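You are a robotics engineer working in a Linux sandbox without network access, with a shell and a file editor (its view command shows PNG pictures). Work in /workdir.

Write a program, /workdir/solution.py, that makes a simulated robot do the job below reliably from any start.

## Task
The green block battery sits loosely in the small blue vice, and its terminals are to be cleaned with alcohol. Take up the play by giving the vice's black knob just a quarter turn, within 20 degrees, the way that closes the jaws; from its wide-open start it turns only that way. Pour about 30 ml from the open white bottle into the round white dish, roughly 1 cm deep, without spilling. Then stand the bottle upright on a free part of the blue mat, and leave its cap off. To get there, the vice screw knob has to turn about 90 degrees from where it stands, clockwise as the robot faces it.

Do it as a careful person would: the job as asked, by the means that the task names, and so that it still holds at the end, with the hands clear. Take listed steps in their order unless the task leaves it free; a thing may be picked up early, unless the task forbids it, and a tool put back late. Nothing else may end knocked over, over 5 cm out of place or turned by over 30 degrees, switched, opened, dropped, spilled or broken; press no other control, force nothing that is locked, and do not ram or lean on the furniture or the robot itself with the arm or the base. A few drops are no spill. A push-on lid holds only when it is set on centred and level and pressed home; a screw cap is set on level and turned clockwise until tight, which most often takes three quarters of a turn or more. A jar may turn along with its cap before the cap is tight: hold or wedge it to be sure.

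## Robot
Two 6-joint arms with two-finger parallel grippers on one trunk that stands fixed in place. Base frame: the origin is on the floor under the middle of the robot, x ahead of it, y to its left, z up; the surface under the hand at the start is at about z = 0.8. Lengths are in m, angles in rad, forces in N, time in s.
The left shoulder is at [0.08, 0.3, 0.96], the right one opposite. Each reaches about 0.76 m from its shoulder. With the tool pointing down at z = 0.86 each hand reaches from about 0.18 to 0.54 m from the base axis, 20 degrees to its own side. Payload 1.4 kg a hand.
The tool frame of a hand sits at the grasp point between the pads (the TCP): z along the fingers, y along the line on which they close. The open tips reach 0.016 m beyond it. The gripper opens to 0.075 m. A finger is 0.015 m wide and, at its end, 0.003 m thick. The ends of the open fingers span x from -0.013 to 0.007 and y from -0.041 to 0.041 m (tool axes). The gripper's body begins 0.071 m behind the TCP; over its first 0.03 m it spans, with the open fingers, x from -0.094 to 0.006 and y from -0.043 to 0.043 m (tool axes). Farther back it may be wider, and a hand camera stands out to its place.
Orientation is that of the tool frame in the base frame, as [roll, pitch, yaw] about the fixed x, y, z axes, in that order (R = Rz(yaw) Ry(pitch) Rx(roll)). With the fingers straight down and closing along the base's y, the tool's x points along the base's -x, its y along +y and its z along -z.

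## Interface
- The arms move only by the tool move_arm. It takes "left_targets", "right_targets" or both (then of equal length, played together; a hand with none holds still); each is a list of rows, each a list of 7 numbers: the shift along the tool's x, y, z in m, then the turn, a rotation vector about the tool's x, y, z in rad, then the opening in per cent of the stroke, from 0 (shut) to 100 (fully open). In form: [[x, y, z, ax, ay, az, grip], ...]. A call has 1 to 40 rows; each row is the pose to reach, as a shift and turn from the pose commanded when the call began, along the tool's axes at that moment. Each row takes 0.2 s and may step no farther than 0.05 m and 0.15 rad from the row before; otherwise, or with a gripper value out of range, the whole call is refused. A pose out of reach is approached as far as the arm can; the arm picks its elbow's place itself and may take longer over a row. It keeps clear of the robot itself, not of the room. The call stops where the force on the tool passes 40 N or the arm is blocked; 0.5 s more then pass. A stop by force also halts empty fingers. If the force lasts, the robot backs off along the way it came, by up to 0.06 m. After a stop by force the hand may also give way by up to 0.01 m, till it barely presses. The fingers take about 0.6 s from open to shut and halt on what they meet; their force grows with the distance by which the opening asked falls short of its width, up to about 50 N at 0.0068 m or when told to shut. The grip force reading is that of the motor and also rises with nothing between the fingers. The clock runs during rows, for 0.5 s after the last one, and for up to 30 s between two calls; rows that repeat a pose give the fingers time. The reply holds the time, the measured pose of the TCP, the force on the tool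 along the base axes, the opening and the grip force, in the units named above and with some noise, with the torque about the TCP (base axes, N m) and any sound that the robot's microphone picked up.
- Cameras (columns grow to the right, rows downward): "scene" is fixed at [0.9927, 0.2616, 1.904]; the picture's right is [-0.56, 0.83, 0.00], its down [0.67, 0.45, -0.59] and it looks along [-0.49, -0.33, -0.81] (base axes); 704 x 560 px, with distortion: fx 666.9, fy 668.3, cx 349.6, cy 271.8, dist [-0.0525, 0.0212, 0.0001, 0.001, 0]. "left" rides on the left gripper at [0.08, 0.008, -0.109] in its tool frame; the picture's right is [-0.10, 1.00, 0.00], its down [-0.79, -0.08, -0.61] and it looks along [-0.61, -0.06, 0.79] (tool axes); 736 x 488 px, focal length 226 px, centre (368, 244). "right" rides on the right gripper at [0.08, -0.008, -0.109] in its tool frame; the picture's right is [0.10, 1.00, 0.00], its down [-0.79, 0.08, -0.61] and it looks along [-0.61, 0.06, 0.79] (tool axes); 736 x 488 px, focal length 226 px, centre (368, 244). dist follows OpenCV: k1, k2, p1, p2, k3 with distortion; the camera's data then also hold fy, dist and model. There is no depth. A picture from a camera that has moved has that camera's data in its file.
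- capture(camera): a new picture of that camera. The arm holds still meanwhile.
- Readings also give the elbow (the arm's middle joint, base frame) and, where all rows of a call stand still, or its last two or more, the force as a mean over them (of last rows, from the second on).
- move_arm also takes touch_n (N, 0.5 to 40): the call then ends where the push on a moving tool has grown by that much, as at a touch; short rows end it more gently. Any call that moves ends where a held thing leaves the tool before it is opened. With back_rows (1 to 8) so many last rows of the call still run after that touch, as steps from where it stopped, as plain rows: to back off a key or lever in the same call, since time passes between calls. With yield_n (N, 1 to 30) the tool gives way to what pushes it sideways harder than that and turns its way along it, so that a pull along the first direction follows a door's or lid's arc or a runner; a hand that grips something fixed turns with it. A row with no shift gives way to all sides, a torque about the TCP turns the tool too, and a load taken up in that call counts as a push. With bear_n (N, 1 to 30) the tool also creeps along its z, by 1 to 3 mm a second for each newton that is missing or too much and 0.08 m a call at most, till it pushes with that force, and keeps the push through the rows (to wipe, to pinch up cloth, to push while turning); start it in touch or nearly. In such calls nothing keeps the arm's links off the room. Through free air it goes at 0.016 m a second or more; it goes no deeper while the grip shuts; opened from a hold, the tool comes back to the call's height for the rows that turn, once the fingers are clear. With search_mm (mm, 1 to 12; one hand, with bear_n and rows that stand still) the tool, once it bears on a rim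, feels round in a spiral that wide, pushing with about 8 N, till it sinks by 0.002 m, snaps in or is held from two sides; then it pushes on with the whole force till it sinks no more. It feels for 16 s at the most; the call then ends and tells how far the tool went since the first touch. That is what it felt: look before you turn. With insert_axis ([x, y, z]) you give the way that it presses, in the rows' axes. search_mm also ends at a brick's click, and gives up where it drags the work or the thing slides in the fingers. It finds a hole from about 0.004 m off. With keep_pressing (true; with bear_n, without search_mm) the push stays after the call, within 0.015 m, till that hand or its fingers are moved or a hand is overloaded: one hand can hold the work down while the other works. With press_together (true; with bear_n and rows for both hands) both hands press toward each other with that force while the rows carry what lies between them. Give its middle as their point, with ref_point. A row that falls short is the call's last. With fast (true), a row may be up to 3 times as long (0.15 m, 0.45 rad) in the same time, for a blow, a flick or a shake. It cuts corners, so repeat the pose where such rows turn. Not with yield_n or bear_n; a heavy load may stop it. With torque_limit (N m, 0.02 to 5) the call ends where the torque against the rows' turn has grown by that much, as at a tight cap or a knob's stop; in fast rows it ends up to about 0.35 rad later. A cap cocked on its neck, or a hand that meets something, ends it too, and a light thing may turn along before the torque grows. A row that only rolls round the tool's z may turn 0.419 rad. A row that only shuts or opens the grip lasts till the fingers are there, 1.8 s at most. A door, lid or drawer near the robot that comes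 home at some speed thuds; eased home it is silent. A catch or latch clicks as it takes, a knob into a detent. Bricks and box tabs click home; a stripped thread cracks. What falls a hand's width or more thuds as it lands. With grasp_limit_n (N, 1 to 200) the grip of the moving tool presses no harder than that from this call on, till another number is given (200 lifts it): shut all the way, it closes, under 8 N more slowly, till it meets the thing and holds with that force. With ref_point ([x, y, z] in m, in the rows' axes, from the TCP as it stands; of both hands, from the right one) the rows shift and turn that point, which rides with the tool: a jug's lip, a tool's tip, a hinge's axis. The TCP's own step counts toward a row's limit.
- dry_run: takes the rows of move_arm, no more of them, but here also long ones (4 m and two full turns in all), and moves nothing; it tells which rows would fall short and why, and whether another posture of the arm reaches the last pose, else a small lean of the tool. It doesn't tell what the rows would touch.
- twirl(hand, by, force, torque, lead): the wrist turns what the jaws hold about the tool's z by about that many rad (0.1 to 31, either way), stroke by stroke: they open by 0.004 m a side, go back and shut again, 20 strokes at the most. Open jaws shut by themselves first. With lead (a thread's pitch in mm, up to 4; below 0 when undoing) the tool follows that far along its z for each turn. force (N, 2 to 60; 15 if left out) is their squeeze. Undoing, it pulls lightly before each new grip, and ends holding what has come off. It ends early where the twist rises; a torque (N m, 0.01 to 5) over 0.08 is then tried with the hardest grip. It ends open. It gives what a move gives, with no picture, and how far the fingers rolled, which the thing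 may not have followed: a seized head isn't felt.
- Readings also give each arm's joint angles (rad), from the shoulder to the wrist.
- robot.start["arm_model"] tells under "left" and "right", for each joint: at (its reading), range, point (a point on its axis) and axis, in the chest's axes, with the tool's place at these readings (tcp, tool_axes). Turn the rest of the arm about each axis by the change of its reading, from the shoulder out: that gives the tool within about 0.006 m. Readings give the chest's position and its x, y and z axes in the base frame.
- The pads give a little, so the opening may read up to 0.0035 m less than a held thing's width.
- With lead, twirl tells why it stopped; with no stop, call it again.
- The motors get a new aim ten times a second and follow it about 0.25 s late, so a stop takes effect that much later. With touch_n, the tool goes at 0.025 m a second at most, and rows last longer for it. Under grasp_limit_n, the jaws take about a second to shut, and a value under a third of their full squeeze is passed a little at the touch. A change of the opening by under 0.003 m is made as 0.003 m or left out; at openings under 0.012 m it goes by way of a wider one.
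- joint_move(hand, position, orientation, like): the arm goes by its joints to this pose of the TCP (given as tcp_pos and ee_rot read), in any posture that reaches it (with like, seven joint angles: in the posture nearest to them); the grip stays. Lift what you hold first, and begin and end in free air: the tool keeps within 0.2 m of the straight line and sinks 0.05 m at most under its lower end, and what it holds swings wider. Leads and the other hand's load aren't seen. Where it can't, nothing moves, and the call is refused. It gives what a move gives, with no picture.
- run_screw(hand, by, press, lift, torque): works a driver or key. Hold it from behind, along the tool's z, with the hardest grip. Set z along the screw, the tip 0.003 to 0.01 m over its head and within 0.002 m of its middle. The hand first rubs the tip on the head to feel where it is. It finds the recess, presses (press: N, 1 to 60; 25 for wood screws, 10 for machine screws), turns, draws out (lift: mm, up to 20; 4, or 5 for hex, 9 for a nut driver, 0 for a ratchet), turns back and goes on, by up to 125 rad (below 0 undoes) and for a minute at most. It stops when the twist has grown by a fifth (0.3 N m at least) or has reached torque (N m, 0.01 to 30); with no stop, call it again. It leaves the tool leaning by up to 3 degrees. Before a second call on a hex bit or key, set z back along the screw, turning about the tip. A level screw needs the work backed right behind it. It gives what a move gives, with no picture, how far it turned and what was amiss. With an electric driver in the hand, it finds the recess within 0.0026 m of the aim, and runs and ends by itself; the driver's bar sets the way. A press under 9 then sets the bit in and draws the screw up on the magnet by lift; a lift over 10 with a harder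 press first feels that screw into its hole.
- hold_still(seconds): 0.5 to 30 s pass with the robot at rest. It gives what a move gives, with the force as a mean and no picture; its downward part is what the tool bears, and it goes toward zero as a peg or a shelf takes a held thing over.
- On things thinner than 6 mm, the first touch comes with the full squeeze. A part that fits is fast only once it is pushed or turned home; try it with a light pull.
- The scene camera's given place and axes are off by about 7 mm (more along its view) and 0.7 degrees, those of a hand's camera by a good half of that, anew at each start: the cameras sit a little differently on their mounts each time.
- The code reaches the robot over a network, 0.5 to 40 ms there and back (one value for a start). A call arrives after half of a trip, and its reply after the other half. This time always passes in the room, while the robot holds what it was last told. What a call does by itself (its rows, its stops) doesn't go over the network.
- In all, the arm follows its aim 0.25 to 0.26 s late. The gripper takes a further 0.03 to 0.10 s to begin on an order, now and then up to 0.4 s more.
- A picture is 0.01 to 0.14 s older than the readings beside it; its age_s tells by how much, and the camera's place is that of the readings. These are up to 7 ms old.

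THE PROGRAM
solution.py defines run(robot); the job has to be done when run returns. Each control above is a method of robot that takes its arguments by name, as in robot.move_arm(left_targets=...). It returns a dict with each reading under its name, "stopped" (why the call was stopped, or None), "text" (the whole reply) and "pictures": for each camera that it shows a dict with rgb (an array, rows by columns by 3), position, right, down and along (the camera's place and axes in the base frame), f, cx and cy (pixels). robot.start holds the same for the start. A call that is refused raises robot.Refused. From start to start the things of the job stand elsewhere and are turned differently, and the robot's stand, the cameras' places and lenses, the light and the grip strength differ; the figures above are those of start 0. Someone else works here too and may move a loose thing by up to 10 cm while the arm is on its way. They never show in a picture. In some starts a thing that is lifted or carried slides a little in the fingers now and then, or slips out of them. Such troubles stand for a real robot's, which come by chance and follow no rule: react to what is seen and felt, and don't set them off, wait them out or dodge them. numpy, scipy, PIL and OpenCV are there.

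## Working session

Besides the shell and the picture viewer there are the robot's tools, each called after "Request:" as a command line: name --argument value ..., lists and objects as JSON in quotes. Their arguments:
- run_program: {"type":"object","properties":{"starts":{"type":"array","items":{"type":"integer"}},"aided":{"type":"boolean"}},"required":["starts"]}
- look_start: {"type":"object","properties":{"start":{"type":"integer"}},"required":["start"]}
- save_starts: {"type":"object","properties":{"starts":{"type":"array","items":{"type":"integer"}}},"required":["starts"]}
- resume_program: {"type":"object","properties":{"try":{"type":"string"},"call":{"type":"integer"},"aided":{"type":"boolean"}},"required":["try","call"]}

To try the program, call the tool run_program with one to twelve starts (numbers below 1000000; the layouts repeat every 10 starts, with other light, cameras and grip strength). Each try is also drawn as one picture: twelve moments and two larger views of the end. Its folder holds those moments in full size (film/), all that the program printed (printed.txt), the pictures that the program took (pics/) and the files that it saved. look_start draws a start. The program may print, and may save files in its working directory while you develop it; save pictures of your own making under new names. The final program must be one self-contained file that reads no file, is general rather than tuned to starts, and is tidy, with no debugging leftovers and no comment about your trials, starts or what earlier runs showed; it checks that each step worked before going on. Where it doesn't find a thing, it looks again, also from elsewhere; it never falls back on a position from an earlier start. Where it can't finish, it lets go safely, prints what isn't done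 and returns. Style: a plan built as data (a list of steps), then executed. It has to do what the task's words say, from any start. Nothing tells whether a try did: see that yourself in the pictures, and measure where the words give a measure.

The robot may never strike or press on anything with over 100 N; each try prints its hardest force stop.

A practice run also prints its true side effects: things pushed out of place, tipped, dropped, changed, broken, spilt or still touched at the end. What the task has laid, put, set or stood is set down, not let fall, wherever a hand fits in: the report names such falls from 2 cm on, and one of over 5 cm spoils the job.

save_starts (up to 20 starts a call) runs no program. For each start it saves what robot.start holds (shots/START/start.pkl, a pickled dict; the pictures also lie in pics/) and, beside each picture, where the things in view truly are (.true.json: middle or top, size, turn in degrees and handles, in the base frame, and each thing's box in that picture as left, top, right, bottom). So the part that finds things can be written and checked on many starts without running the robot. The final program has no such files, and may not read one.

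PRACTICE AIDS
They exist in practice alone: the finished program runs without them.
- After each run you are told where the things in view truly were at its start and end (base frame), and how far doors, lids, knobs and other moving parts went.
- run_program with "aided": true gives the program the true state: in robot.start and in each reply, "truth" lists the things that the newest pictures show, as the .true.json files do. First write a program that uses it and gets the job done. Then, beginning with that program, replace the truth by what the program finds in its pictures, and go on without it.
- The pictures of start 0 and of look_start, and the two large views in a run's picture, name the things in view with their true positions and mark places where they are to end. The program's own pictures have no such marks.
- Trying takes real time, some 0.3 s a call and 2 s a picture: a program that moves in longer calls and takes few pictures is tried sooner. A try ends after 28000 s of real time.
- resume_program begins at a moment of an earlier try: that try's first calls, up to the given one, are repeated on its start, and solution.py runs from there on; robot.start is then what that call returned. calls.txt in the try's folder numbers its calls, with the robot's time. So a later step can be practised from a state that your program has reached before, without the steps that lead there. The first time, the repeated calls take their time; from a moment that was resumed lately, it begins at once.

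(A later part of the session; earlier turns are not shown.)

```bash
cd /workdir; mkdir -p src; cat > src/a_head.py <<'E'
"""Nip up the vice, pour 30 ml of alcohol into the dish and stand the bottle on the mat.

The left hand turns the knob and then watches the dish; the right hand takes the bottle.
Things are found in the scene picture and measured again from close by with the hand cameras,
by fitting their known shapes.  All poses are 4 x 4 matrices in the base frame.
"""
import itertools

import cv2
import numpy as np
from scipy.spatial.transform import Rotation

deg = np.radians
X, Y, Z = np.eye(3)

TABLE = 0.8
MAT_TOP = 0.802
STROKE = 0.075

BOTTLE_RADIUS, BOTTLE_HEIGHT, MOUTH_RADIUS = 0.025, 0.133, 0.011
DISH_RADIUS, DISH_BORE, DISH_HEIGHT, DISH_FLOOR = 0.035, 0.032, 0.03, 0.003
KNOB_RADIUS, KNOB_HEIGHT = 0.015, 0.028

KNOB_TURN = deg(90)
POUR_ML = 30.0

GRASP_PITCH, GRASP_HEIGHT, GRASP_DEPTH = deg(25), 0.064, 0.003
KNOB_PITCH = deg(62)
TRAVEL_Z = 1.01


class Trouble(Exception):
    """A step cannot go on."""


# ---------------------------------------------------------------- geometry

def unit(v):
    return np.asarray(v, float) / np.linalg.norm(v)


def turn(vector):
    """Rotation matrix of a rotation vector."""
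    return cv2.Rodrigues(np.asarray(vector, float))[0]


def turn_vector(rotation):
    return Rotation.from_matrix(rotation).as_rotvec()


def pose(rotation, position):
    matrix = np.eye(4)
    matrix[:3, :3], matrix[:3, 3] = rotation, position
    return matrix


def apply(frame, points):
    return np.asarray(points) @ frame[:3, :3].T + frame[:3, 3]


def nudged(frame, shift, spin=(0, 0, 0)):
    """The frame shifted, and turned about its own origin, along the base axes."""
    return pose(turn(spin) @ frame[:3, :3], frame[:3, 3] + shift)


def gap(goal, frame):
    """Shift and turn that take the frame to the goal."""
    return goal[:3, 3] - frame[:3, 3], turn_vector(goal[:3, :3] @ frame[:3, :3].T)


def between(start, goal, step, swing):
    """Evenly spaced poses after start, up to and including goal."""
    shift, spin = gap(goal, start)
    count = int(np.ceil(max(np.linalg.norm(shift) / step, np.linalg.norm(spin) / swing, 1)))
    return [nudged(start, shift * i / count, spin * i / count) for i in range(1, count + 1)]


def level(azimuth):
    return np.array([np.cos(azimuth), np.sin(azimuth), 0.0])


def azimuth_of(vector):
    return np.arctan2(vector[1], vector[0])


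def pointing(heading, pitch):
    """Tool axes for fingers that point along a heading, pitched down, and close level."""
    along = np.cos(pitch) * level(heading) - np.sin(pitch) * Z
    across = level(heading + np.pi / 2)
    return np.column_stack([np.cross(across, along), across, along])


def standing(position, yaw=0.0, height=TABLE):
    """Frame of a thing that stands upright."""
    return pose(turn(Z * yaw), [position[0], position[1], height])


E
cat > src/b_arm.py <<'E'
# ---------------------------------------------------------------- the arms

def hand_balls(opening):
    """The hand as balls (x, y, z, radius) in the tool frame."""
    half = opening / 2
    balls = [(-0.044, 0, -0.12, 0.034), (-0.044, 0, -0.16, 0.034), (-0.095, 0, -0.167, 0.036),
             (0.015, 0, -0.118, 0.008), (0.045, 0, -0.118, 0.008), (0.087, 0, -0.118, 0.017)]
    balls += [(x, y, -0.083, 0.016) for x in (-0.005, -0.044, -0.083) for y in (-0.035, 0, 0.035)]
    for side in (-1, 1):
        balls += [(-0.003, side * (half + 0.002), 0.01, 0.007),
                  (-0.008, side * (half + 0.005), -0.018, 0.013)]
        balls += [(x, side * (half + 0.012), -0.057, 0.014) for x in (-0.003, -0.04, -0.078)]
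    return np.array(balls)


def placed(frame, balls):
    return np.column_stack([apply(frame, balls[:, :3]), balls[:, 3]])


def room(balls, posts):
    """Least distance from the balls to the table and to upright posts (x, y, radius, top)."""
    least = (balls[:, 2] - balls[:, 3]).min() - TABLE
    for x, y, radius, top in posts:
        beside = np.maximum(np.hypot(balls[:, 0] - x, balls[:, 1] - y) - radius, 0)
        above = np.maximum(balls[:, 2] - top, 0)
        least = min(least, (np.hypot(beside, above) - balls[:, 3]).min())
    return least


def apart(first, second):
    """Least distance between two sets of balls."""
    distance = np.linalg.norm(first[:, None, :3] - second[None, :, :3], axis=2)
    return (distance - first[:, None, 3] - second[None, :, 3]).min()


class Chain:
    """Forward and inverse kinematics of one arm."""

    def __init__(self, start, side):
        model = start["arm_model"][side]
        chest = pose(np.array(start["chest axes"]).T, start["chest position"])
        self.used = [i for i, axis in enumerate(model["axis"]) if np.linalg.norm(axis) > 0.5]
        self.axes = [unit(chest[:3, :3] @ model["axis"][i]) for i in self.used]
        self.points = apply(chest, np.array(model["point"])[self.used])
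        self.home = np.array(model["at"])[self.used]
        self.low, self.high = np.array(model["range"])[self.used].T
        tool_axes = Rotation.from_matrix(np.array(model["tool_axes"]).T).as_matrix()
        self.tool = chest @ pose(tool_axes, model["tcp"])

    def forward(self, angles):
        """Tool pose, joint axes and joint points."""
        rotation, shift, axes, points = np.eye(3), np.zeros(3), [], []
        for axis, point, change in zip(self.axes, self.points, angles - self.home):
            axes.append(rotation @ axis)
            points.append(rotation @ point + shift)
            rotation = rotation @ turn(axis * change)
            shift = points[-1] - rotation @ point
        return pose(rotation, shift) @ self.tool, np.array(axes), np.array(points)

    def solve(self, goal, angles=None):
        """Joint angles that reach the goal, or None."""
        angles = self.home if angles is None else angles
        for _ in range(30):
            tool, axes, points = self.forward(angles)
            shift, spin = gap(goal, tool)
            error = np.concatenate([shift, 0.2 * spin])
            if np.linalg.norm(error) < 3e-4:
                return angles
            jacobian = np.vstack([np.cross(axes, tool[:3, 3] - points).T, 0.2 * axes.T])
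            step = jacobian.T @ np.linalg.solve(jacobian @ jacobian.T + 1e-4 * np.eye(6), error)
            angles = np.clip(angles + step * min(1, 0.5 / np.abs(step).max()), self.low, self.high)
        return None

    def slack(self, poses):
        """How far all joints stay from their ends over the poses; -1 if one is out of reach."""
        least, angles = np.inf, None
        for goal in poses:
            angles = self.solve(goal, angles)
            if angles is None:
                return -1.0
            least = min(least, (angles - self.low).min(), (self.high - angles).min())
        return least

    def balls(self, goal, opening):
        """Hand and forearm as balls in the base frame."""
        balls = placed(goal, hand_balls(opening))
        angles = self.solve(goal)
        if angles is None:
            return balls
        elbow, wrist = self.forward(angles)[2][2:4]
        forearm = [(*(wrist + (elbow - wrist) * t), 0.042) for t in np.linspace(0, 1, 6)]
        return np.vstack([balls, forearm])

    def bearing(self, point):
        return azimuth_of(point - self.points[0])


class Arm:
    """One arm.  The joints are soft, so the command is led ahead by the lag last measured."""

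    def __init__(self, robot, side):
        self.robot, self.side = robot, side
        self.chain = Chain(robot.start, side)
        self.reply = robot.start
        self.command = self.goal = self.pose
        self.lead = np.zeros(3), np.zeros(3)
        self.opening = STROKE

    @property
    def pose(self):
        rotation = Rotation.from_euler("xyz", self.reply[self.side + "_ee_rot"]).as_matrix()
        return pose(rotation, self.reply[self.side + "_tcp_pos"])

    @property
    def width(self):
        return self.reply[self.side + "_grip_width"]

    def send(self, goals, **options):
        """One call of move_arm, one row for each goal."""
        commands = [nudged(goal, *self.lead) for goal in goals]
        back = np.linalg.inv(self.command)
        rows = [[*step[:3, 3].tolist(), *turn_vector(step[:3, :3]).tolist(), 100 * self.opening / STROKE]
                for step in (back @ command for command in commands)]
        self.reply = self.robot.move_arm(**{self.side + "_targets": rows}, **options)
        self.command, self.goal = commands[-1], goals[-1]
        stopped = self.reply["stopped"]
        if stopped or "out of reach" in self.reply["text"]:
            self.command = self.goal = self.pose
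            self.lead = np.zeros(3), np.zeros(3)
            raise Trouble(f"the {self.side} arm was stopped: {stopped or 'out of reach'}")

    def correct(self, gain=1.0):
        """Add what the arm fell short by to the lead."""
        shift, spin = gap(self.goal, self.pose)
        self.lead = (np.clip(self.lead[0] + gain * shift, -0.07, 0.07),
                     np.clip(self.lead[1] + gain * spin, -0.15, 0.15))

    def follow(self, goals, step=0.025, swing=0.1, rows=6):
        """Go through the goals, correcting the lead every few rows."""
        path = []
        for goal in goals:
            path += between(path[-1] if path else self.goal, goal, step, swing)
        for first in range(0, len(path), rows):
            self.correct(0.6)
            self.ease(path[first:first + rows])

    def ease(self, goals):
        """Send the goals, with extra rows first where a new lead makes the first step long."""
        first = nudged(goals[0], *self.lead)
        spin_back = turn(-self.lead[1])
        run_in = [pose(spin_back @ c[:3, :3], c[:3, 3] - self.lead[0])
                  for c in between(self.command, first, 0.04, 0.13)[:-1]]
        self.send(run_in + list(goals))

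    def settle(self, near=0.002, tries=5):
        """Creep until the arm reads where it is meant to be."""
        for _ in range(tries):
            shift, spin = gap(self.goal, self.pose)
            if np.linalg.norm(shift) < near and np.linalg.norm(spin) < 6 * near:
                break
            self.correct()
            self.ease([self.goal])

    def move(self, goal, near=0.002, **pace):
        self.follow([goal], **pace)
        self.settle(near)

    def travel(self, goal, near=0.004):
        """Rise, cross by the joints above everything on the bench, and come down on the goal."""
        start = self.goal
        self.move(nudged(start, Z * max(0, TRAVEL_Z - start[2, 3])), near=0.015)
        above = nudged(goal, Z * max(0, TRAVEL_Z - goal[2, 3]))
        first, last = self.chain.solve(self.goal), self.chain.solve(above)
        if first is None or last is None:
            raise Trouble(f"the {self.side} arm cannot get there")
        count = int(np.abs(last - first).max() / 0.08) + 1
        path = [self.chain.forward(first + (last - first) * i / count)[0] for i in range(1, count)]
        path = [nudged(p, Z * max(0, TRAVEL_Z - p[2, 3])) for p in path]
        self.follow(path + [above], step=0.035, swing=0.12, rows=12)
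        self.move(goal, near)

    def grip(self, opening, rows=3, **options):
        self.opening = opening
        self.send([self.goal] * rows, **options)


E
cat > /tmp/t.py <<'E'
exec(open('/workdir/src/a_head.py').read()+open('/workdir/src/b_arm.py').read())
import pickle,time
st=pickle.load(open('/workdir/shots/0/start.pkl','rb'))
K=Chain(st,'right')
held=np.linalg.inv(pose(pointing(0,GRASP_PITCH),[GRASP_DEPTH,0,GRASP_HEIGHT]))
def pp(D,heading,off,th):
    u=level(heading+off); Q=turn(np.cross(Z,u)*th)
    drop=BOTTLE_HEIGHT*np.cos(th)+0.014*np.sin(th)
    lip=np.array([*D,TABLE+max(0.068,drop+0.03)])
    return pose(Q@turn(Z*heading),lip-Q@(u*MOUTH_RADIUS+Z*BOTTLE_HEIGHT))@np.linalg.inv(held)
t=time.time()
for D in [(0.534,-0.135),(0.384,0.11),(0.479,0.134),(0.524,0.048),(0.35,-0.05),(0.6,0.15),(0.3,0.2)]:
    az=K.bearing(np.array([*D,0]))
    print(D,round(np.degrees(az)))
    for off in (30,40,50,60,70):
        print('  ',off,[float(round(K.slack([nudged(pp(D,az+deg(dp),deg(off),deg(th)),Z*0.02) for th in (0,40,70,90,103)]),2)) for dp in (-30,-15,0,15,30,45)], round(room(placed(pp(D,az,deg(off),deg(95)),hand_balls(0.048)),[(*D,0.036,0.83)]),3))
print(time.time()-t)
E
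python3 /tmp/t.py
```

```text
(0.534, -0.135) 19
   30 [-1.0, -1.0, -1.0, -1.0, 0.27, 0.65] 0.03
   40 [-1.0, -1.0, -1.0, 0.38, 0.63, 0.56] 0.023
   50 [-1.0, -1.0, 0.42, 0.51, 0.59, 0.31] 0.016
   60 [-1.0, 0.32, 0.38, 0.57, 0.33, 0.18] 0.01
   70 [0.08, 0.25, 0.49, 0.32, 0.22, 0.14] 0.004
(0.384, 0.11) 52
   30 [-1.0, -1.0, -1.0, -1.0, 0.14, 0.65] 0.03
   40 [-1.0, -1.0, -1.0, 0.29, 0.63, 0.55] 0.023
   50 [-1.0, -1.0, 0.35, 0.52, 0.58, 0.31] 0.016
   60 [-1.0, 0.3, 0.39, 0.57, 0.33, 0.18] 0.01
   70 [-1.0, 0.25, 0.49, 0.32, 0.22, 0.14] 0.004
(0.479, 0.134) 46
   30 [-1.0, -1.0, -1.0, -1.0, -1.0, -1.0] 0.03
   40 [-1.0, -1.0, -1.0, -1.0, 0.3, 0.53] 0.023
   50 [-1.0, -1.0, -1.0, 0.53, 0.55, 0.29] 0.016
   60 [-1.0, -1.0, 0.41, 0.54, 0.32, 0.17] 0.01
   70 [-1.0, 0.28, 0.47, 0.31, 0.22, 0.14] 0.004
(0.524, 0.048) 37
   30 [-1.0, -1.0, -1.0, -1.0, -1.0, 0.35] 0.03
   40 [-1.0, -1.0, -1.0, -1.0, 0.64, 0.53] 0.023
   50 [-1.0, -1.0, -1.0, 0.53, 0.56, 0.3] 0.016
   60 [-1.0, -1.0, 0.4, 0.54, 0.32, 0.17] 0.01
   70 [-1.0, 0.27, 0.47, 0.31, 0.22, 0.14] 0.004
(0.35, -0.05) 41
   30 [-1.0, -1.0, -1.0, 0.21, 0.55, 0.58] 0.03
   40 [-1.0, -1.0, 0.19, 0.45, 0.56, 0.58] 0.023
   50 [-1.0, 0.1, 0.41, 0.46, 0.57, 0.35] 0.016
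   60 [-1.0, 0.34, 0.35, 0.46, 0.37, 0.19] 0.01
   70 [0.18, 0.2, 0.41, 0.3, 0.15, 0.1] 0.004
(0.6, 0.15) 40
   30 [-1.0, -1.0, -1.0, -1.0, -1.0, -1.0] 0.03
   40 [-1.0, -1.0, -1.0, -1.0, -1.0, -1.0] 0.023
   50 [-1.0, -1.0, -1.0, -1.0, -1.0, -1.0] 0.016
   60 [-1.0, -1.0, -1.0, -1.0, -1.0, -1.0] 0.01
   70 [-1.0, -1.0, -1.0, 0.3, -1.0, -1.0] 0.004
(0.3, 0.2) 64
   30 [-1.0, -1.0, -1.0, -1.0, -1.0, 0.56] 0.03
   40 [-1.0, -1.0, -1.0, -1.0, 0.64, 0.54] 0.023
   50 [-1.0, -1.0, -1.0, 0.52, 0.57, 0.3] 0.016
   60 [-1.0, -1.0, 0.4, 0.55, 0.32, 0.17] 0.01
   70 [-1.0, 0.27, 0.48, 0.32, 0.22, 0.14] 0.004
1.253006935119629
```

```bash
cd /workdir; cat > src/d_plan.py <<'E'
# ---------------------------------------------------------------- choosing poses

CAMERA_AT = np.array([0.08, 0.0, -0.109])
CAMERA_ALONG = np.array([-0.61, 0.0, 0.79])
CAMERA_DOWN = np.array([-0.79, 0.0, -0.61])
BOTTLE_BALLS = np.array([(0, 0, z, 0.027) for z in (0.015, 0.035, 0.06, 0.085)] + [(0, 0, 0.122, 0.016)])
USUAL_HOLD = np.linalg.inv(pose(pointing(0, GRASP_PITCH), [GRASP_DEPTH, 0, GRASP_HEIGHT]))
CARRY_HEIGHT = 0.06


def knob_pose(vice, roll, lift=0.0):
    """Tool pose on the knob, leaning about the screw; the vice frame has x along the screw."""
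    on_axis = pose(turn(X * roll), [0, 0, KNOB_HEIGHT])
    return vice @ on_axis @ pose(pointing(0, KNOB_PITCH), [-0.008, 0, 0.004 + lift])


def grasp_pose(bottle, heading, back=0.0, lift=0.0):
    place = standing(bottle[:3, 3] - back * level(heading), heading, bottle[2, 3] + lift)
    return place @ np.linalg.inv(USUAL_HOLD)


def choose_grasp(arm, bottle, posts):
    """Heading from which the arm best reaches the bottle, or None."""
    best, choice = 0.0, None
    for offset in deg(np.arange(-60, 61, 10)):
        heading = arm.chain.bearing(bottle[:3, 3]) + offset
        path = [grasp_pose(bottle, heading, *where) for where in ((0.07, 0.06), (0.07, 0), (0, 0), (0, 0.08))]
        clear = min(room(placed(p, hand_balls(STROKE)) + [0, 0, 0.02, 0], []) for p in path)
        clear = min([clear] + [room(placed(p, hand_balls(STROKE)) + [0, 0, 1, 0],
                                    [(x, y, r, top + 1) for x, y, r, top in posts]) for p in path])
        merit = min(arm.chain.slack(path), 0.35) * min(clear, 0.035) / (1 + 0.3 * abs(offset))
        if clear > 0.005 and merit > best:
            best, choice = merit, heading
    return choice


class Pour:
    """The bottle's way from upright beside the dish to tipped over it."""

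    def __init__(self, dish, heading, side):
        self.centre, self.heading = dish[:3, 3].copy(), heading
        self.toward = level(heading + side)

    def bottle(self, tilt):
        tipped = turn(np.cross(Z, self.toward) * tilt)
        early = np.clip(1 - tilt / deg(45), 0, 1)
        foot_drop = BOTTLE_HEIGHT * np.cos(tilt) + (BOTTLE_RADIUS - MOUTH_RADIUS) * np.sin(tilt)
        height = max(0.068, foot_drop + 0.032 + (CARRY_HEIGHT - 0.032) * early)
        lip = self.centre - self.toward * (0.008 + 0.1 * early) + Z * height
        return pose(tipped @ turn(Z * self.heading), lip - tipped @ (self.toward * MOUTH_RADIUS + Z * BOTTLE_HEIGHT))

    def tool(self, tilt, hold):
        return self.bottle(tilt) @ np.linalg.inv(hold)


def hidden(eye, targets, balls):
    """Share of the targets that the balls hide from the eye."""
    rays, to_balls = targets - eye, balls[:, :3] - eye
    along = np.clip(rays @ to_balls.T / (rays ** 2).sum(1)[:, None], 0, 1)
    miss = np.linalg.norm(along[:, :, None] * rays[:, None] - to_balls[None], axis=2)
    return (miss < balls[:, 3]).any(1).mean()


def dish_views(arm, dish, posts):
    """Poses from which the arm's camera sees the far inner wall of the dish."""
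    views = []
    middle = dish[:3, 3] + Z * 0.015
    for around, distance, aside, pitch in itertools.product(
            deg(np.arange(-90, 91, 15)), (0.15, 0.18, 0.22, 0.27), deg([-40, -20, 20, 40]), deg([40, 55])):
        heading = arm.chain.bearing(middle) + around
        eye = middle - distance * (np.cos(deg(40)) * level(heading) - np.sin(deg(40)) * Z)
        axes = pointing(heading + aside, pitch)
        tool = pose(axes, eye - axes @ CAMERA_AT)
        wall = np.array([dish[:3, 3] + DISH_BORE * level(heading + a) + Z * z
                         for a in deg([-60, -30, 0, 30, 60]) for z in (0.005, 0.02)])
        rim = np.array([dish[:3, 3] + 0.05 * level(a) + Z * DISH_HEIGHT for a in deg(np.arange(0, 360, 45))])
        local = (rim - eye) @ axes
        depth = local @ CAMERA_ALONG
        if (np.abs(local @ CAMERA_DOWN) > 0.95 * depth).any() or (np.abs(local[:, 1]) > 1.4 * depth).any():
            continue
        if hidden(eye, rim, placed(tool, np.delete(hand_balls(0), [4, 5], 0))) or arm.chain.slack([tool]) < 0.15:
            continue
        balls = arm.chain.balls(tool, 0)
        if room(balls, posts) > 0.025:
            views.append((tool, eye, wall, balls, distance))
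    return views


def choose_pour(carrier, watcher, dish, hold, posts):
    """A way to pour, and a pose for the other hand to watch from."""
    views = dish_views(watcher, dish, posts)
    tilts = deg([0, 25, 50, 75, 90, 100])
    sign = 1 if carrier.side == "right" else -1
    best, choice = np.inf, None
    for offset, side in itertools.product(deg(np.arange(-20, 51, 10)), deg([40, 50, 60, 70])):
        pour = Pour(dish, carrier.chain.bearing(dish[:3, 3]) + sign * offset, sign * side)
        tools = [pour.tool(tilt, hold) for tilt in tilts]
        slack = carrier.chain.slack(tools + [nudged(tool, Z * 0.035) for tool in tools[::-1]])
        if slack < 0.15:
            continue
        bodies = [np.vstack([carrier.chain.balls(tool, 2 * BOTTLE_RADIUS), placed(tool @ hold, BOTTLE_BALLS)])
                  for tool in tools]
        swept, pouring = np.vstack(bodies), np.vstack(bodies[3:])
        low = room(swept, posts[1:])
        for tool, eye, wall, balls, distance in views:
            spare = apart(swept, balls)
            cost = (10 * distance + side + 3 * hidden(eye, wall, pouring + [0, 0, 0, 0.006])
                    + 3 * max(0, 0.35 - slack) + 60 * max(0, 0.05 - spare) + 100 * max(0, 0.02 - low))
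            if spare > 0.025 and low > 0.005 and cost < best:
                best, choice = cost, (pour, tool)
    return choice


E
cat > /tmp/t.py <<'E'
exec(''.join(open('/workdir/src/'+f).read() for f in('a_head.py','b_arm.py','d_plan.py')))
import pickle,time,json,types
for s in range(10):
    st=pickle.load(open(f'/workdir/shots/{s}/start.pkl','rb')); rb=types.SimpleNamespace(start=st)
    T={t['name']:np.array(t['centre']) for t in json.load(open(f'/workdir/shots/{s}/pics/000_scene.true.json'))['things']}
    R,L=Arm(rb,'right'),Arm(rb,'left'); D=standing(T['solvent dish']); V=T['small vice']
    posts=[(*D[:2,3],0.036,0.83),(V[0]-0.04,V[1],0.04,0.845),(V[0]+0.02,V[1],0.055,0.852),(*T['lid'][:2],0.016,0.816)]
    t=time.time(); h=choose_grasp(R,standing(T['alcohol bottle']),posts); c=choose_pour(R,L,D,USUAL_HOLD,posts)
    if c is None: print(s,None); continue
    p,v=c; eye=apply(v,CAMERA_AT); e=eye-D[:3,3]
    bodies=np.vstack([np.vstack([R.chain.balls(p.tool(t_,USUAL_HOLD),0.05),placed(p.bottle(t_),BOTTLE_BALLS)]) for t_ in deg([0,25,50,75,90,100])])
    print(s,'grasp',round(np.degrees(h-R.chain.bearing(T['alcohol bottle']))),'heading',round(np.degrees(p.heading)),'u',round(np.degrees(azimuth_of(p.toward))),'eye az',round(np.degrees(azimuth_of(e))),'dist',round(np.linalg.norm(e-Z*0.015),2),'tool',round(np.degrees(azimuth_of(v[:3,2]))),round(np.degrees(np.arcsin(-v[2,2]))),'spare',round(apart(bodies,L.chain.balls(v,0)),3),round(time.time()-t,1))
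E
python3 /tmp/t.py
```

```text
0 grasp -40 heading 69 u 119 eye az 122 dist 0.27 tool -18 55 spare 0.075 1.6
1 grasp 0 heading 52 u 102 eye az 90 dist 0.22 tool -50 55 spare 0.051 2.1
2 grasp -40 heading 48 u 98 eye az 88 dist 0.22 tool -52 55 spare 0.051 2.1
3 grasp 0 heading 56 u 106 eye az 83 dist 0.22 tool -57 55 spare 0.05 1.6
4 grasp 0 heading 44 u 94 eye az 75 dist 0.22 tool -65 55 spare 0.052 2.0
5 grasp 0 heading 54 u 104 eye az 92 dist 0.22 tool -48 55 spare 0.051 1.9
6 grasp -20 heading 44 u 94 eye az 74 dist 0.22 tool -66 55 spare 0.051 2.1
7 grasp 0 heading 57 u 107 eye az 91 dist 0.22 tool -49 55 spare 0.052 1.7
8 grasp -40 heading 44 u 94 eye az 74 dist 0.22 tool -66 55 spare 0.051 2.0
9 grasp -40 heading 52 u 102 eye az 90 dist 0.22 tool -50 55 spare 0.051 1.9
```

```bash
cd /workdir; cat > dev/aided1.py <<'E'
import pickle
np.set_printoptions(precision=4,suppress=True,linewidth=200)
def run(robot):
    L,R=Arm(robot,'left'),Arm(robot,'right'); known={}; n=[0]
    def snap(cam,tag):
        r=robot.capture(camera=cam)
        for t in r['truth']: known[t['name']]=t
        pickle.dump({'pic':r['pictures'][cam],'truth':r['truth'],'left':L.pose,'right':R.pose,'lw':L.width,'rw':R.width},open(f'{n[0]:03d}_{tag}_{cam}.pkl','wb')); n[0]+=1
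    for t in robot.start['truth']: known[t['name']]=t
    C=lambda k:np.array(known[k]['centre'])
    park={'left':pose(pointing(deg(25),deg(55)),[0.3,0.42,1.06]),'right':pose(pointing(deg(-25),deg(55)),[0.3,-0.42,1.06])}
    for a in (L,R): a.travel(park[a.side],near=0.02)
    snap('scene','park'); snap('left','park'); snap('right','park')
    def vice(): return standing(C('vice screw knob'),deg(known['small vice']['yaw']+90))
    L.travel(knob_pose(vice(),0,0.09)); snap('left','vice90')
    L.opening=0.046
    for stroke in range(2):
        L.move(knob_pose(vice(),deg(-22.5),0.035)); snap('left','vice35')
        L.move(knob_pose(vice(),deg(-22.5)),step=0.01,near=0.0015); snap('left','vice0')
        V=vice(); p0=L.pose
        L.grip(0,grasp_limit_n=20); snap('left','gripped'); p1=L.pose
        print('grip',L.width,L.reply['left_gripper_force'],known['vice screw knob']['now'],C('vice screw knob'),gap(p1,p0))
        for a in (-7.5,7.5,22.5):
            L.ease(between(L.goal,knob_pose(V,deg(a)),0.01,0.07)); snap('left','turning')
            print('  turn',a,np.degrees(gap(L.pose,p1)[1]),gap(L.goal,L.pose)[0],known['vice screw knob']['now'],C('vice screw knob'),L.reply['left_ft_force'],L.reply['left_ft_torque'],L.width)
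        L.grip(0.046); snap('left','released'); print('  released',known['vice screw knob']['now'],C('vice screw knob'),known['small vice']['yaw'])
        L.move(knob_pose(V,deg(22.5),0.035),near=0.006)
    L.travel(park['left'],near=0.02); snap('scene','mid')
    def posts():
        D=C('solvent dish'); V=C('small vice')
        return [(*D[:2],0.036,0.83),(V[0]-0.04,V[1],0.04,0.845),(V[0]+0.02,V[1],0.055,0.852),(*C('lid')[:2],0.016,0.816)]
    B=standing(C('alcohol bottle')); h=choose_grasp(R,B,posts())
    R.travel(pose(pointing(h,deg(52)),B[:3,3]-0.075*level(h)+Z*0.2)); snap('right','bottlefar')
    B=standing(C('alcohol bottle')); h=choose_grasp(R,B,posts())
    R.move(grasp_pose(B,h,0.07,0.06),near=0.005); snap('right','bottlehigh')
    R.move(grasp_pose(B,h,0.065,0.006)); snap('right','bottlenear')
    R.move(grasp_pose(B,h),step=0.012); snap('right','around')
    R.grip(0,grasp_limit_n=30); snap('right','held'); print('held',R.width,known['alcohol bottle'])
    hold=np.linalg.inv(R.pose)@standing(C('alcohol bottle'),h)
    R.move(nudged(R.goal,Z*CARRY_HEIGHT),step=0.012,near=0.005); snap('right','lifted'); print('lifted',R.lead,known['alcohol bottle'])
    D=standing(C('solvent dish')); pour,view=choose_pour(R,L,D,hold,posts())
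    R.move(pour.tool(0,hold),near=0.005,step=0.015); snap('right','wait')
    L.opening=0; L.travel(view); snap('left','empty'); snap('scene','empty')
    def rep(tag):
        P=R.pose@hold; b=known['alcohol bottle']
        print(tag,'pred',apply(P,[0,0,0.0665]),round(np.degrees(np.arccos(P[2,2])),1),'true',b['centre'],b['tilt'],'lag',gap(R.goal,R.pose)[0],'dish',C('solvent dish'),R.width)
    R.follow([pour.tool(deg(a),hold) for a in range(5,51,5)],rows=4); R.settle(); snap('left','t50'); snap('right','t50'); rep(50)
    R.follow([pour.tool(deg(a),hold) for a in range(55,71,5)],rows=2); R.settle(); snap('left','t70'); rep(70)
    for a in np.arange(72,87,2):
        R.correct(0.5); R.ease([pour.tool(deg(a-1),hold),pour.tool(deg(a),hold)]); snap('left',f't{a}'); rep(a)
    for k in range(3):
        R.ease([R.goal]*3); snap('left','hold'); 
    R.ease([pour.tool(deg(a),hold) for a in (80,74,68)]); snap('left','back'); R.ease([R.goal]*5); snap('left','back2'); rep('back')
    R.follow([pour.tool(deg(a),hold) for a in range(60,-1,-5)],rows=4); R.settle(0.005); snap('left','after'); snap('right','after'); rep('after')
    L.travel(park['left'],near=0.02); snap('scene','free')
    M=C('blue bench mat'); S=standing([M[0]-0.18+0.042,M[1]+0.32-0.07],height=MAT_TOP)
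    h=R.chain.bearing(S[:3,3])-deg(10); G=standing(S[:3,3],h,MAT_TOP)@np.linalg.inv(hold)
    R.move(nudged(G,Z*CARRY_HEIGHT-0.06*level(h)),near=0.005,step=0.015); snap('right','premat')
    R.move(nudged(G,Z*0.03),near=0.003,step=0.012); snap('right','overmat'); rep('over')
    for dz in np.arange(0.025,-0.031,-0.005):
        R.ease([nudged(G,Z*dz)]); print('  down',round(dz,3),round(R.pose[2,3]-G[2,3],4),R.reply['right_ft_force'])
        if dz<R.pose[2,3]-G[2,3]-0.025: break
    snap('right','down'); rep('down')
    R.grip(STROKE); snap('right','open'); rep('open')
    R.goal=nudged(G,Z*0.005); R.lead=(gap(R.command,R.goal)[0]*np.array([1,1,0.5]),R.lead[1])
    R.move(nudged(G,-0.07*level(h)+Z*0.03),near=0.01,step=0.012); snap('right','left')
    R.travel(park['right'],near=0.02); snap('scene','end')
E
cat > dev/mk.sh <<'E'
#!/bin/bash
cd /workdir; cat "$@" > solution.py
E
dev/mk.sh src/a_head.py src/b_arm.py src/d_plan.py dev/aided1.py
```

```text
(no output)
```

Request:
run_program --starts '[9]' --aided true

```text
start 9: the program crashed; ended at 2 s after 1 calls; force stops 0; side effects: none; picture: runs/007_start9/film.png
truly, at the start (base frame, m): vice screw knob middle [0.439, 0.2, 0.828], turned to -0.0 degrees (shut 0.0, open 2340.0); alcohol bottle middle [0.379, -0.164, 0.866], turned 108.0 degrees; solvent dish middle [0.469, 0.064, 0.815], turned 91.0 degrees; blue bench mat middle [0.775, -0.28, 0.801], turned -90.0 degrees; vice jaw middle [0.505, 0.2, 0.833], slid to 0.0 (shut 0.0, open 0.026); small vice middle [0.51, 0.2, 0.826], turned -90.0 degrees; block battery middle [0.528, 0.202, 0.834], turned 107.0 degrees; lid middle [0.55, -0.2, 0.808], turned -90.0 degrees; curved tweezers middle [0.623, -0.216, 0.803], turned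 -90.0 degrees; thin heat-shrink sleeve middle [0.638, -0.302, 0.803], turned -70.0 degrees; tweezers leaf middle [0.623, -0.216, 0.807], turned to 5.0 degrees (shut 5.0, open 0.0); wide heat-shrink sleeve middle [0.618, -0.41, 0.805], turned -25.0 degrees; wide heat-shrink sleeve middle [0.634, -0.372, 0.805], turned -80.0 degrees; processor chip middle [0.7, -0.292, 0.811], turned -90.0 degrees; solid-core audio wire middle [0.681, -0.422, 0.803], turned -90.0 degrees; board power switch middle [0.712, -0.344, 0.816], slid to 0.0 (shut 0.0, open 0.006)
truly, at the end (base frame, m): vice screw knob middle [0.439, 0.2, 0.828], turned to -0.0 degrees (shut 0.0, open 2340.0); alcohol bottle middle [0.379, -0.164, 0.866], turned 108.0 degrees; solvent dish middle [0.469, 0.064, 0.815], turned 91.0 degrees; blue bench mat middle [0.775, -0.28, 0.801], turned -90.0 degrees; lid middle [0.55, -0.2, 0.808], turned -90.0 degrees; vice jaw middle [0.505, 0.2, 0.833], slid to 0.0 (shut 0.0, open 0.026); block battery middle [0.528, 0.202, 0.834], turned 107.0 degrees; curved tweezers middle [0.623, -0.216, 0.803], turned -90.0 degrees; thin heat-shrink sleeve middle [0.638, -0.302, 0.803], turned -70.0 degrees; small vice middle [0.51, 0.2, 0.826], turned -90.0 degrees; tweezers leaf middle [0.623, -0.216, 0.807], turned to 5.0 degrees (shut 5.0, open 0.0); wide heat-shrink sleeve middle [0.618, -0.41, 0.805], turned -25.0 degrees; wide heat-shrink sleeve middle [0.634, -0.372, 0.805], turned -80.0 degrees; processor chip middle [0.7, -0.292, 0.811], turned -90.0 degrees; solid-core audio wire middle [0.681, -0.422, 0.803], turned -90.0 degrees; board power switch middle [0.712, -0.344, 0.816], slid to 0.0 (shut 0.0, open 0.006)
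truly, parts that move: vice screw knob turns from 0 (shut) to 2340 (open) degrees: -0 at the start, -0 to -0 on the way, -0 at the end; vice jaw slides from 0 (shut) to 26 (open) mm: 0 at the start, 0 to 0 on the way, 0 at the end; tweezers leaf turns from 5 (shut) to 0 (open) degrees: 5 at the start, 5 to 5 on the way, 5 at the end; board power switch slides from 0 (shut) to 6 (open) mm: 0 at the start, 0 to 0 on the way, 0 at the end
Traceback (most recent call last):
  File "solution.py", line 408, in run
    for a in (L,R): a.travel(park[a.side],near=0.02)
                    ~~~~~~~~^^^^^^^^^^^^^^^^^^^^^^^^
  File "solution.py", line 272, in travel
    raise Trouble(f"the {self.side} arm cannot get there")
<run_path>.Trouble: the left arm cannot get there
```

```bash
cd /workdir; python3 - <<'E'
s=open('src/b_arm.py').read()
old=s[s.index("    def travel("):s.index("    def grip(")]
new='''    def raised(self, goal):
        """The goal lifted to travelling height, pitched towards 45 degrees as far as reach demands."""
        above = nudged(goal, Z * max(0, TRAVEL_Z - goal[2, 3]))
        easy = pose(pointing(self.chain.bearing(above[:3, 3]), deg(45)), above[:3, 3])
        for candidate in [above] + between(above, easy, 1, 0.1):
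            if self.chain.slack([candidate]) > 0.2:
                return candidate
        raise Trouble(f"the {self.side} arm cannot get there")

    def travel(self, goal, near=0.004):
        """With an empty hand: rise, cross above everything on the bench and come down on the goal."""
        start, end = self.raised(self.goal), self.raised(goal)
        self.move(start, near=0.015)
        first, last = self.chain.solve(start), self.chain.solve(end)
        count = int(np.abs(last - first).max() / 0.08) + 1
        path = [self.chain.forward(first + (last - first) * i / count)[0] for i in range(1, count)]
        path = [nudged(p, Z * max(0, TRAVEL_Z - p[2, 3])) for p in path]
        self.follow(path + [end], step=0.035, swing=0.12, rows=12)
        self.move(goal, near)

'''
open('src/b_arm.py','w').write(s.replace(old,new))
E
cat > dev/mock.py <<'E'
"""kinematic stand-in for the robot: checks row limits and reach of a program"""
import sys,pickle,json,runpy,os,numpy as np
from scipy.spatial.transform import Rotation
G=runpy.run_path('/workdir/solution.py')
class Mock:
    def __init__(s,k):
        s.start=pickle.load(open(f'/workdir/shots/{k}/start.pkl','rb')); s.truth=json.load(open(f'/workdir/shots/{k}/pics/000_scene.true.json'))['things']; s.start['truth']=s.truth
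        s.last=dict(s.start); s.ch={a:G['Chain'](s.start,a) for a in('left','right')}; s.q={a:s.ch[a].home for a in s.ch}
        s.cmd={a:s.ch[a].forward(s.q[a])[0] for a in s.ch}; s.calls=0; s.t=0; s.pics=0; s.slack=9
    def move_arm(s,left_targets=None,right_targets=None,**kw):
        a='left' if left_targets else 'right'; rows=np.array(left_targets or right_targets); assert 1<=len(rows)<=40
        prev=s.cmd[a]; c0=prev
        for r in rows:
            T=c0@G['pose'](G['turn'](r[3:6]),r[:3]); sh,sp=G['gap'](T,prev); assert np.linalg.norm(sh)<=0.05 and np.linalg.norm(sp)<=0.15,(sh,sp)
            q=s.ch[a].solve(T,s.q[a]); assert q is not None,('reach',a,T); s.q[a]=q; prev=T
            s.slack=min(s.slack,(q-s.ch[a].low).min(),(s.ch[a].high-q).min())
        s.cmd[a]=prev; s.calls+=1; s.t+=0.5+0.2*len(rows)
        s.last={**s.last,a+'_tcp_pos':list(prev[:3,3]-[0,0,0.012]),a+'_ee_rot':list(Rotation.from_matrix(prev[:3,:3]).as_euler('xyz')),'text':'','stopped':None}
        return s.last
    def capture(s,camera): s.pics+=1; return {'truth':s.truth,'pictures':{camera:None}}
os.makedirs('/tmp/mock',exist_ok=True); os.chdir('/tmp/mock')
import io,contextlib
for k in map(int,sys.argv[1:]):
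    m=Mock(k)
    try:
        with contextlib.redirect_stdout(io.StringIO()): G['run'](m)
        print(k,'ok',m.calls,round(m.t),m.pics,round(m.slack,2))
    except Exception as e:
        import traceback; print(k,'FAIL',traceback.format_exc()[-900:])
E
dev/mk.sh src/a_head.py src/b_arm.py src/d_plan.py dev/aided1.py; python3 dev/mock.py 0 1 2 3 4 5 6 7 8 9
```

```text
0 FAIL ^^^^^^^^^^^^^^^^^^^^^^^^^^^^^^
  File "/workdir/solution.py", line 242, in follow
    self.ease(path[first:first + rows])
    ~~~~~~~~~^^^^^^^^^^^^^^^^^^^^^^^^^^
  File "/workdir/solution.py", line 250, in ease
    self.send(run_in + list(goals))
    ~~~~~~~~~^^^^^^^^^^^^^^^^^^^^^^
  File "/workdir/solution.py", line 221, in send
    self.reply = self.robot.move_arm(**{self.side + "_targets": rows}, **options)
                 ~~~~~~~~~~~~~~~~~~~^^^^^^^^^^^^^^^^^^^^^^^^^^^^^^^^^^^^^^^^^^^^^
  File "/workdir/dev/mock.py", line 15, in move_arm
    q=s.ch[a].solve(T,s.q[a]); assert q is not None,('reach',a,T); s.q[a]=q; prev=T
                                      ^^^^^^^^^^^^^
AssertionError: ('reach', 'left', array([[-0.7651,  0.2793,  0.5802,  0.5545],
       [ 0.2208,  0.9602, -0.171 ,  0.0647],
       [-0.6048, -0.0027, -0.7963,  1.0454],
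       [ 0.    ,  0.    ,  0.    ,  1.    ]]))

1 ok 92 114 53 0.25
2 ok 94 118 53 0.25
3 ok 92 113 53 0.25
4 ok 93 117 53 0.06
5 ok 92 112 53 0.25
6 ok 92 114 53 0.15
7 ok 93 115 53 0.25
8 ok 93 115 53 0.11
9 ok 93 115 53 0.25/workdir/solution.py:448: RuntimeWarning: invalid value encountered in arccos
  print(tag,'pred',apply(P,[0,0,0.0665]),round(np.degrees(np.arccos(P[2,2])),1),'true',b['centre'],b['tilt'],'lag',gap(R.goal,R.pose)[0],'dish',C('solvent dish'),R.width)
```

```bash
cd /workdir; python3 - <<'E'
s=open('src/b_arm.py').read()
s=s.replace('''        """How far all joints stay from their ends over the poses; -1 if one is out of reach."""
        least, angles = np.inf, None
        for goal in poses:
''','''        """How far all joints stay from their ends over the poses, sag allowed for; -1 if out of reach."""
        least, angles = np.inf, None
        for goal in poses + [nudged(goal, Z * SAG) for goal in poses[::-1]]:
''')
open('src/b_arm.py','w').write(s)
s=open('src/a_head.py').read()
s=s.replace("TRAVEL_Z = 1.01\n","TRAVEL_Z = 1.01\nSAG = 0.04\n")
open('src/a_head.py','w').write(s)
s=open('src/d_plan.py').read()
s=s.replace("slack(tools + [nudged(tool, Z * 0.035) for tool in tools[::-1]])","slack(tools)")
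open('src/d_plan.py','w').write(s)
E
dev/mk.sh src/a_head.py src/b_arm.py src/d_plan.py dev/aided1.py; python3 dev/mock.py 0 1 2 3 4 5 6 7 8 9 2>&1 | cut -c1-200; python3 /tmp/t.py
```

```text
/workdir/solution.py:449: RuntimeWarning: invalid value encountered in arccos
  print(tag,'pred',apply(P,[0,0,0.0665]),round(np.degrees(np.arccos(P[2,2])),1),'true',b['centre'],b['tilt'],'lag',gap(R.goal,R.pose)[0],'dish',C('solvent dish'),R.width)
0 ok 94 120 53 0.37
1 ok 92 114 53 0.37
2 ok 94 118 53 0.36
3 ok 92 112 53 0.37
4 ok 93 115 53 0.36
5 ok 92 111 53 0.36
6 ok 92 114 53 0.35
7 ok 93 116 53 0.36
8 ok 93 115 53 0.36
9 ok 93 115 53 0.36
0 grasp -40 heading 69 u 119 eye az 122 dist 0.27 tool -18 55 spare 0.075 1.5
1 grasp 0 heading 52 u 102 eye az 90 dist 0.22 tool -50 55 spare 0.051 2.0
2 grasp -40 heading 48 u 98 eye az 88 dist 0.22 tool -52 55 spare 0.051 2.0
3 grasp 0 heading 56 u 106 eye az 83 dist 0.22 tool -57 55 spare 0.05 1.5
4 grasp 0 heading 54 u 104 eye az 90 dist 0.22 tool -50 55 spare 0.052 1.8
5 grasp 0 heading 54 u 104 eye az 92 dist 0.22 tool -48 55 spare 0.051 1.8
6 grasp -20 heading 44 u 94 eye az 74 dist 0.22 tool -66 55 spare 0.051 1.9
7 grasp 0 heading 57 u 107 eye az 91 dist 0.22 tool -49 55 spare 0.052 1.7
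8 grasp -40 heading 44 u 94 eye az 74 dist 0.22 tool -66 55 spare 0.051 2.0
9 grasp -40 heading 52 u 102 eye az 90 dist 0.22 tool -50 55 spare 0.051 1.9
```

Request:
run_program --starts '[9]' --aided true

```text
start 9: the program crashed; ended at 60 s after 67 calls; force stops 0; side effects: none; picture: runs/008_start9/film.png
truly, at the start (base frame, m): vice screw knob middle [0.439, 0.2, 0.828], turned to -0.0 degrees (shut 0.0, open 2340.0); alcohol bottle middle [0.379, -0.164, 0.866], turned 108.0 degrees; solvent dish middle [0.469, 0.064, 0.815], turned 91.0 degrees; blue bench mat middle [0.775, -0.28, 0.801], turned -90.0 degrees; vice jaw middle [0.505, 0.2, 0.833], slid to 0.0 (shut 0.0, open 0.026); small vice middle [0.51, 0.2, 0.826], turned -90.0 degrees; block battery middle [0.528, 0.202, 0.834], turned 107.0 degrees; lid middle [0.55, -0.2, 0.808], turned -90.0 degrees; curved tweezers middle [0.623, -0.216, 0.803], turned -90.0 degrees; thin heat-shrink sleeve middle [0.638, -0.302, 0.803], turned -70.0 degrees; tweezers leaf middle [0.623, -0.216, 0.807], turned to 5.0 degrees (shut 5.0, open 0.0); wide heat-shrink sleeve middle [0.618, -0.41, 0.805], turned -25.0 degrees; wide heat-shrink sleeve middle [0.634, -0.372, 0.805], turned -80.0 degrees; processor chip middle [0.7, -0.292, 0.811], turned -90.0 degrees; solid-core audio wire middle [0.681, -0.422, 0.803], turned -90.0 degrees; board power switch middle [0.712, -0.344, 0.816], slid to 0.0 (shut 0.0, open 0.006)
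truly, at the end (base frame, m): vice screw knob middle [0.44, 0.201, 0.828], turned to 92.1 degrees (shut 0.0, open 2340.0); alcohol bottle middle [0.379, -0.164, 0.866], turned 108.0 degrees; solvent dish middle [0.469, 0.064, 0.815], turned 91.0 degrees; blue bench mat middle [0.775, -0.28, 0.801], turned -90.0 degrees; lid middle [0.55, -0.2, 0.808], turned -90.0 degrees; tweezers leaf middle [0.623, -0.216, 0.807], turned to 5.0 degrees (shut 5.0, open 0.0); curved tweezers middle [0.623, -0.216, 0.803], turned -90.0 degrees; thin heat-shrink sleeve middle [0.638, -0.302, 0.803], turned -70.0 degrees; vice jaw middle [0.506, 0.201, 0.833], slid to 0.001 (shut 0.0, open 0.026); block battery middle [0.528, 0.202, 0.834], turned -146.0 degrees; wide heat-shrink sleeve middle [0.634, -0.372, 0.805], turned -80.0 degrees; small vice middle [0.51, 0.201, 0.826], turned -91.0 degrees; video chip middle [0.709, -0.128, 0.811], turned -90.0 degrees; wide heat-shrink sleeve middle [0.618, -0.41, 0.805], turned -25.0 degrees; processor chip middle [0.7, -0.292, 0.811], turned -90.0 degrees; bus buffer chip middle [0.729, -0.23, 0.811], turned -90.0 degrees
truly, parts that move: vice screw knob turns from 0 (shut) to 2340 (open) degrees: -0 at the start, -0 to 92.1 on the way, 92.1 at the end; vice jaw slides from 0 (shut) to 26 (open) mm: 0 at the start, 0 to 1 on the way, 1 at the end; tweezers leaf turns from 5 (shut) to 0 (open) degrees: 5 at the start, 5 to 5 on the way, 5 at the end; board power switch slides from 0 (shut) to 6 (open) mm: 0 at the start, 0 to 0 on the way, 0 at the end; reset button slides from 0 (shut) to 2 (open) mm: -0 at the start, -0 to -0 on the way, -0 at the end
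grip 0.0294 16.8 1.5 [0.439 0.201 0.828] (array([-0.0003, -0.0019, -0.0003]), array([-0.0018, -0.0004,  0.0031]))
  turn -7.5 [14.5085 -0.3737  0.292 ] [0.0002 0.0022 0.0012] 16.1 [0.439 0.201 0.828] [-3.9, 2.0, 1.9] [-0.09, -0.12, 0.06] 0.0294
  turn 7.5 [29.5634 -0.2844  0.471 ] [0.0003 0.0019 0.0013] 31.3 [0.439 0.201 0.828] [-3.9, 2.8, 0.8] [-0.05, -0.05, -0.01] 0.0294
  turn 22.5 [44.9033  0.0315  0.6107] [0.0007 0.0011 0.0012] 46.8 [0.44  0.201 0.828] [-5.2, 2.5, 2.1] [-0.07, -0.05, 0.09] 0.0294
  released 46.8 [0.44  0.201 0.828] -90.0
grip 0.0298 20.7 47.5 [0.44  0.201 0.828] (array([ 0.    , -0.0024,  0.0003]), array([-0.0035, -0.0007, -0.0017]))
  turn -7.5 [14.7462 -0.2398  0.2867] [0.0012 0.0021 0.0006] 62.1 [0.44  0.201 0.828] [-4.3, 1.6, 0.6] [-0.12, 0.01, 0.06] 0.0298
  turn 7.5 [29.3033 -0.4899  0.5331] [0.0015 0.0023 0.0006] 76.8 [0.44  0.201 0.828] [-3.4, 2.7, 1.2] [-0.1, -0.05, -0.02] 0.0298
  turn 22.5 [44.6735 -0.5223  0.6817] [0.0017 0.0021 0.0005] 92.1 [0.44  0.201 0.828] [-3.4, 3.1, 1.8] [-0.1, -0.1, 0.0] 0.0298
  released 92.1 [0.44  0.201 0.828] -91.0
Traceback (most recent call last):
  File "solution.py", line 439, in run
    R.move(grasp_pose(B,h,0.065,0.006)); snap('right','bottlenear')
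    ~~~~~~^^^^^^^^^^^^^^^^^^^^^^^^^^^^^
  File "solution.py", line 263, in move
    self.follow([goal], **pace)
    ~~~~~~~~~~~^^^^^^^^^^^^^^^^
  File "solution.py", line 243, in follow
    self.ease(path[first:first + rows])
    ~~~~~~~~~^^^^^^^^^^^^^^^^^^^^^^^^^^
  File "solution.py", line 251, in ease
    self.send(run_in + list(goals))
    ~~~~~~~~~^^^^^^^^^^^^^^^^^^^^^^
  File "solution.py", line 228, in send
    raise Trouble(f"the {self.side} arm was stopped: {stopped or 'out of reach'}")
<run_path>.Trouble: the right arm was stopped: out of reach
```

```bash
cd /workdir; cat > dev/exp5.py <<'E'
def run(robot):
    R=Arm(robot,'right')
    R.travel(pose(pointing(0,deg(40)),[0.42,-0.3,1.02]))
    back=np.linalg.inv(R.command)
    for b in [(0.379,-0.164),(0.36,-0.2),(0.40,-0.18),(0.33,-0.1)]:
        B=standing(b)
        for off in (-60,-40,-20,0,20,40,60):
            h=R.chain.bearing(B[:3,3])+deg(off)
            path=[grasp_pose(B,h,0.07,0.1),grasp_pose(B,h,0.065,0.0),grasp_pose(B,h)]
            rows=[[*s[:3,3].tolist(),*turn_vector(s[:3,:3]).tolist(),100] for s in (back@p for p in path)]
            r=robot.dry_run(right_targets=rows); q=R.chain.solve(path[1])
            print(b,off,round(R.chain.slack(path),2),None if q is None else np.round(q,2),r['text'][:170].replace('\n',' | '))
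    print(r.keys())
E
dev/mk.sh src/a_head.py src/b_arm.py src/d_plan.py dev/exp5.py
```

```text
(no output)
```

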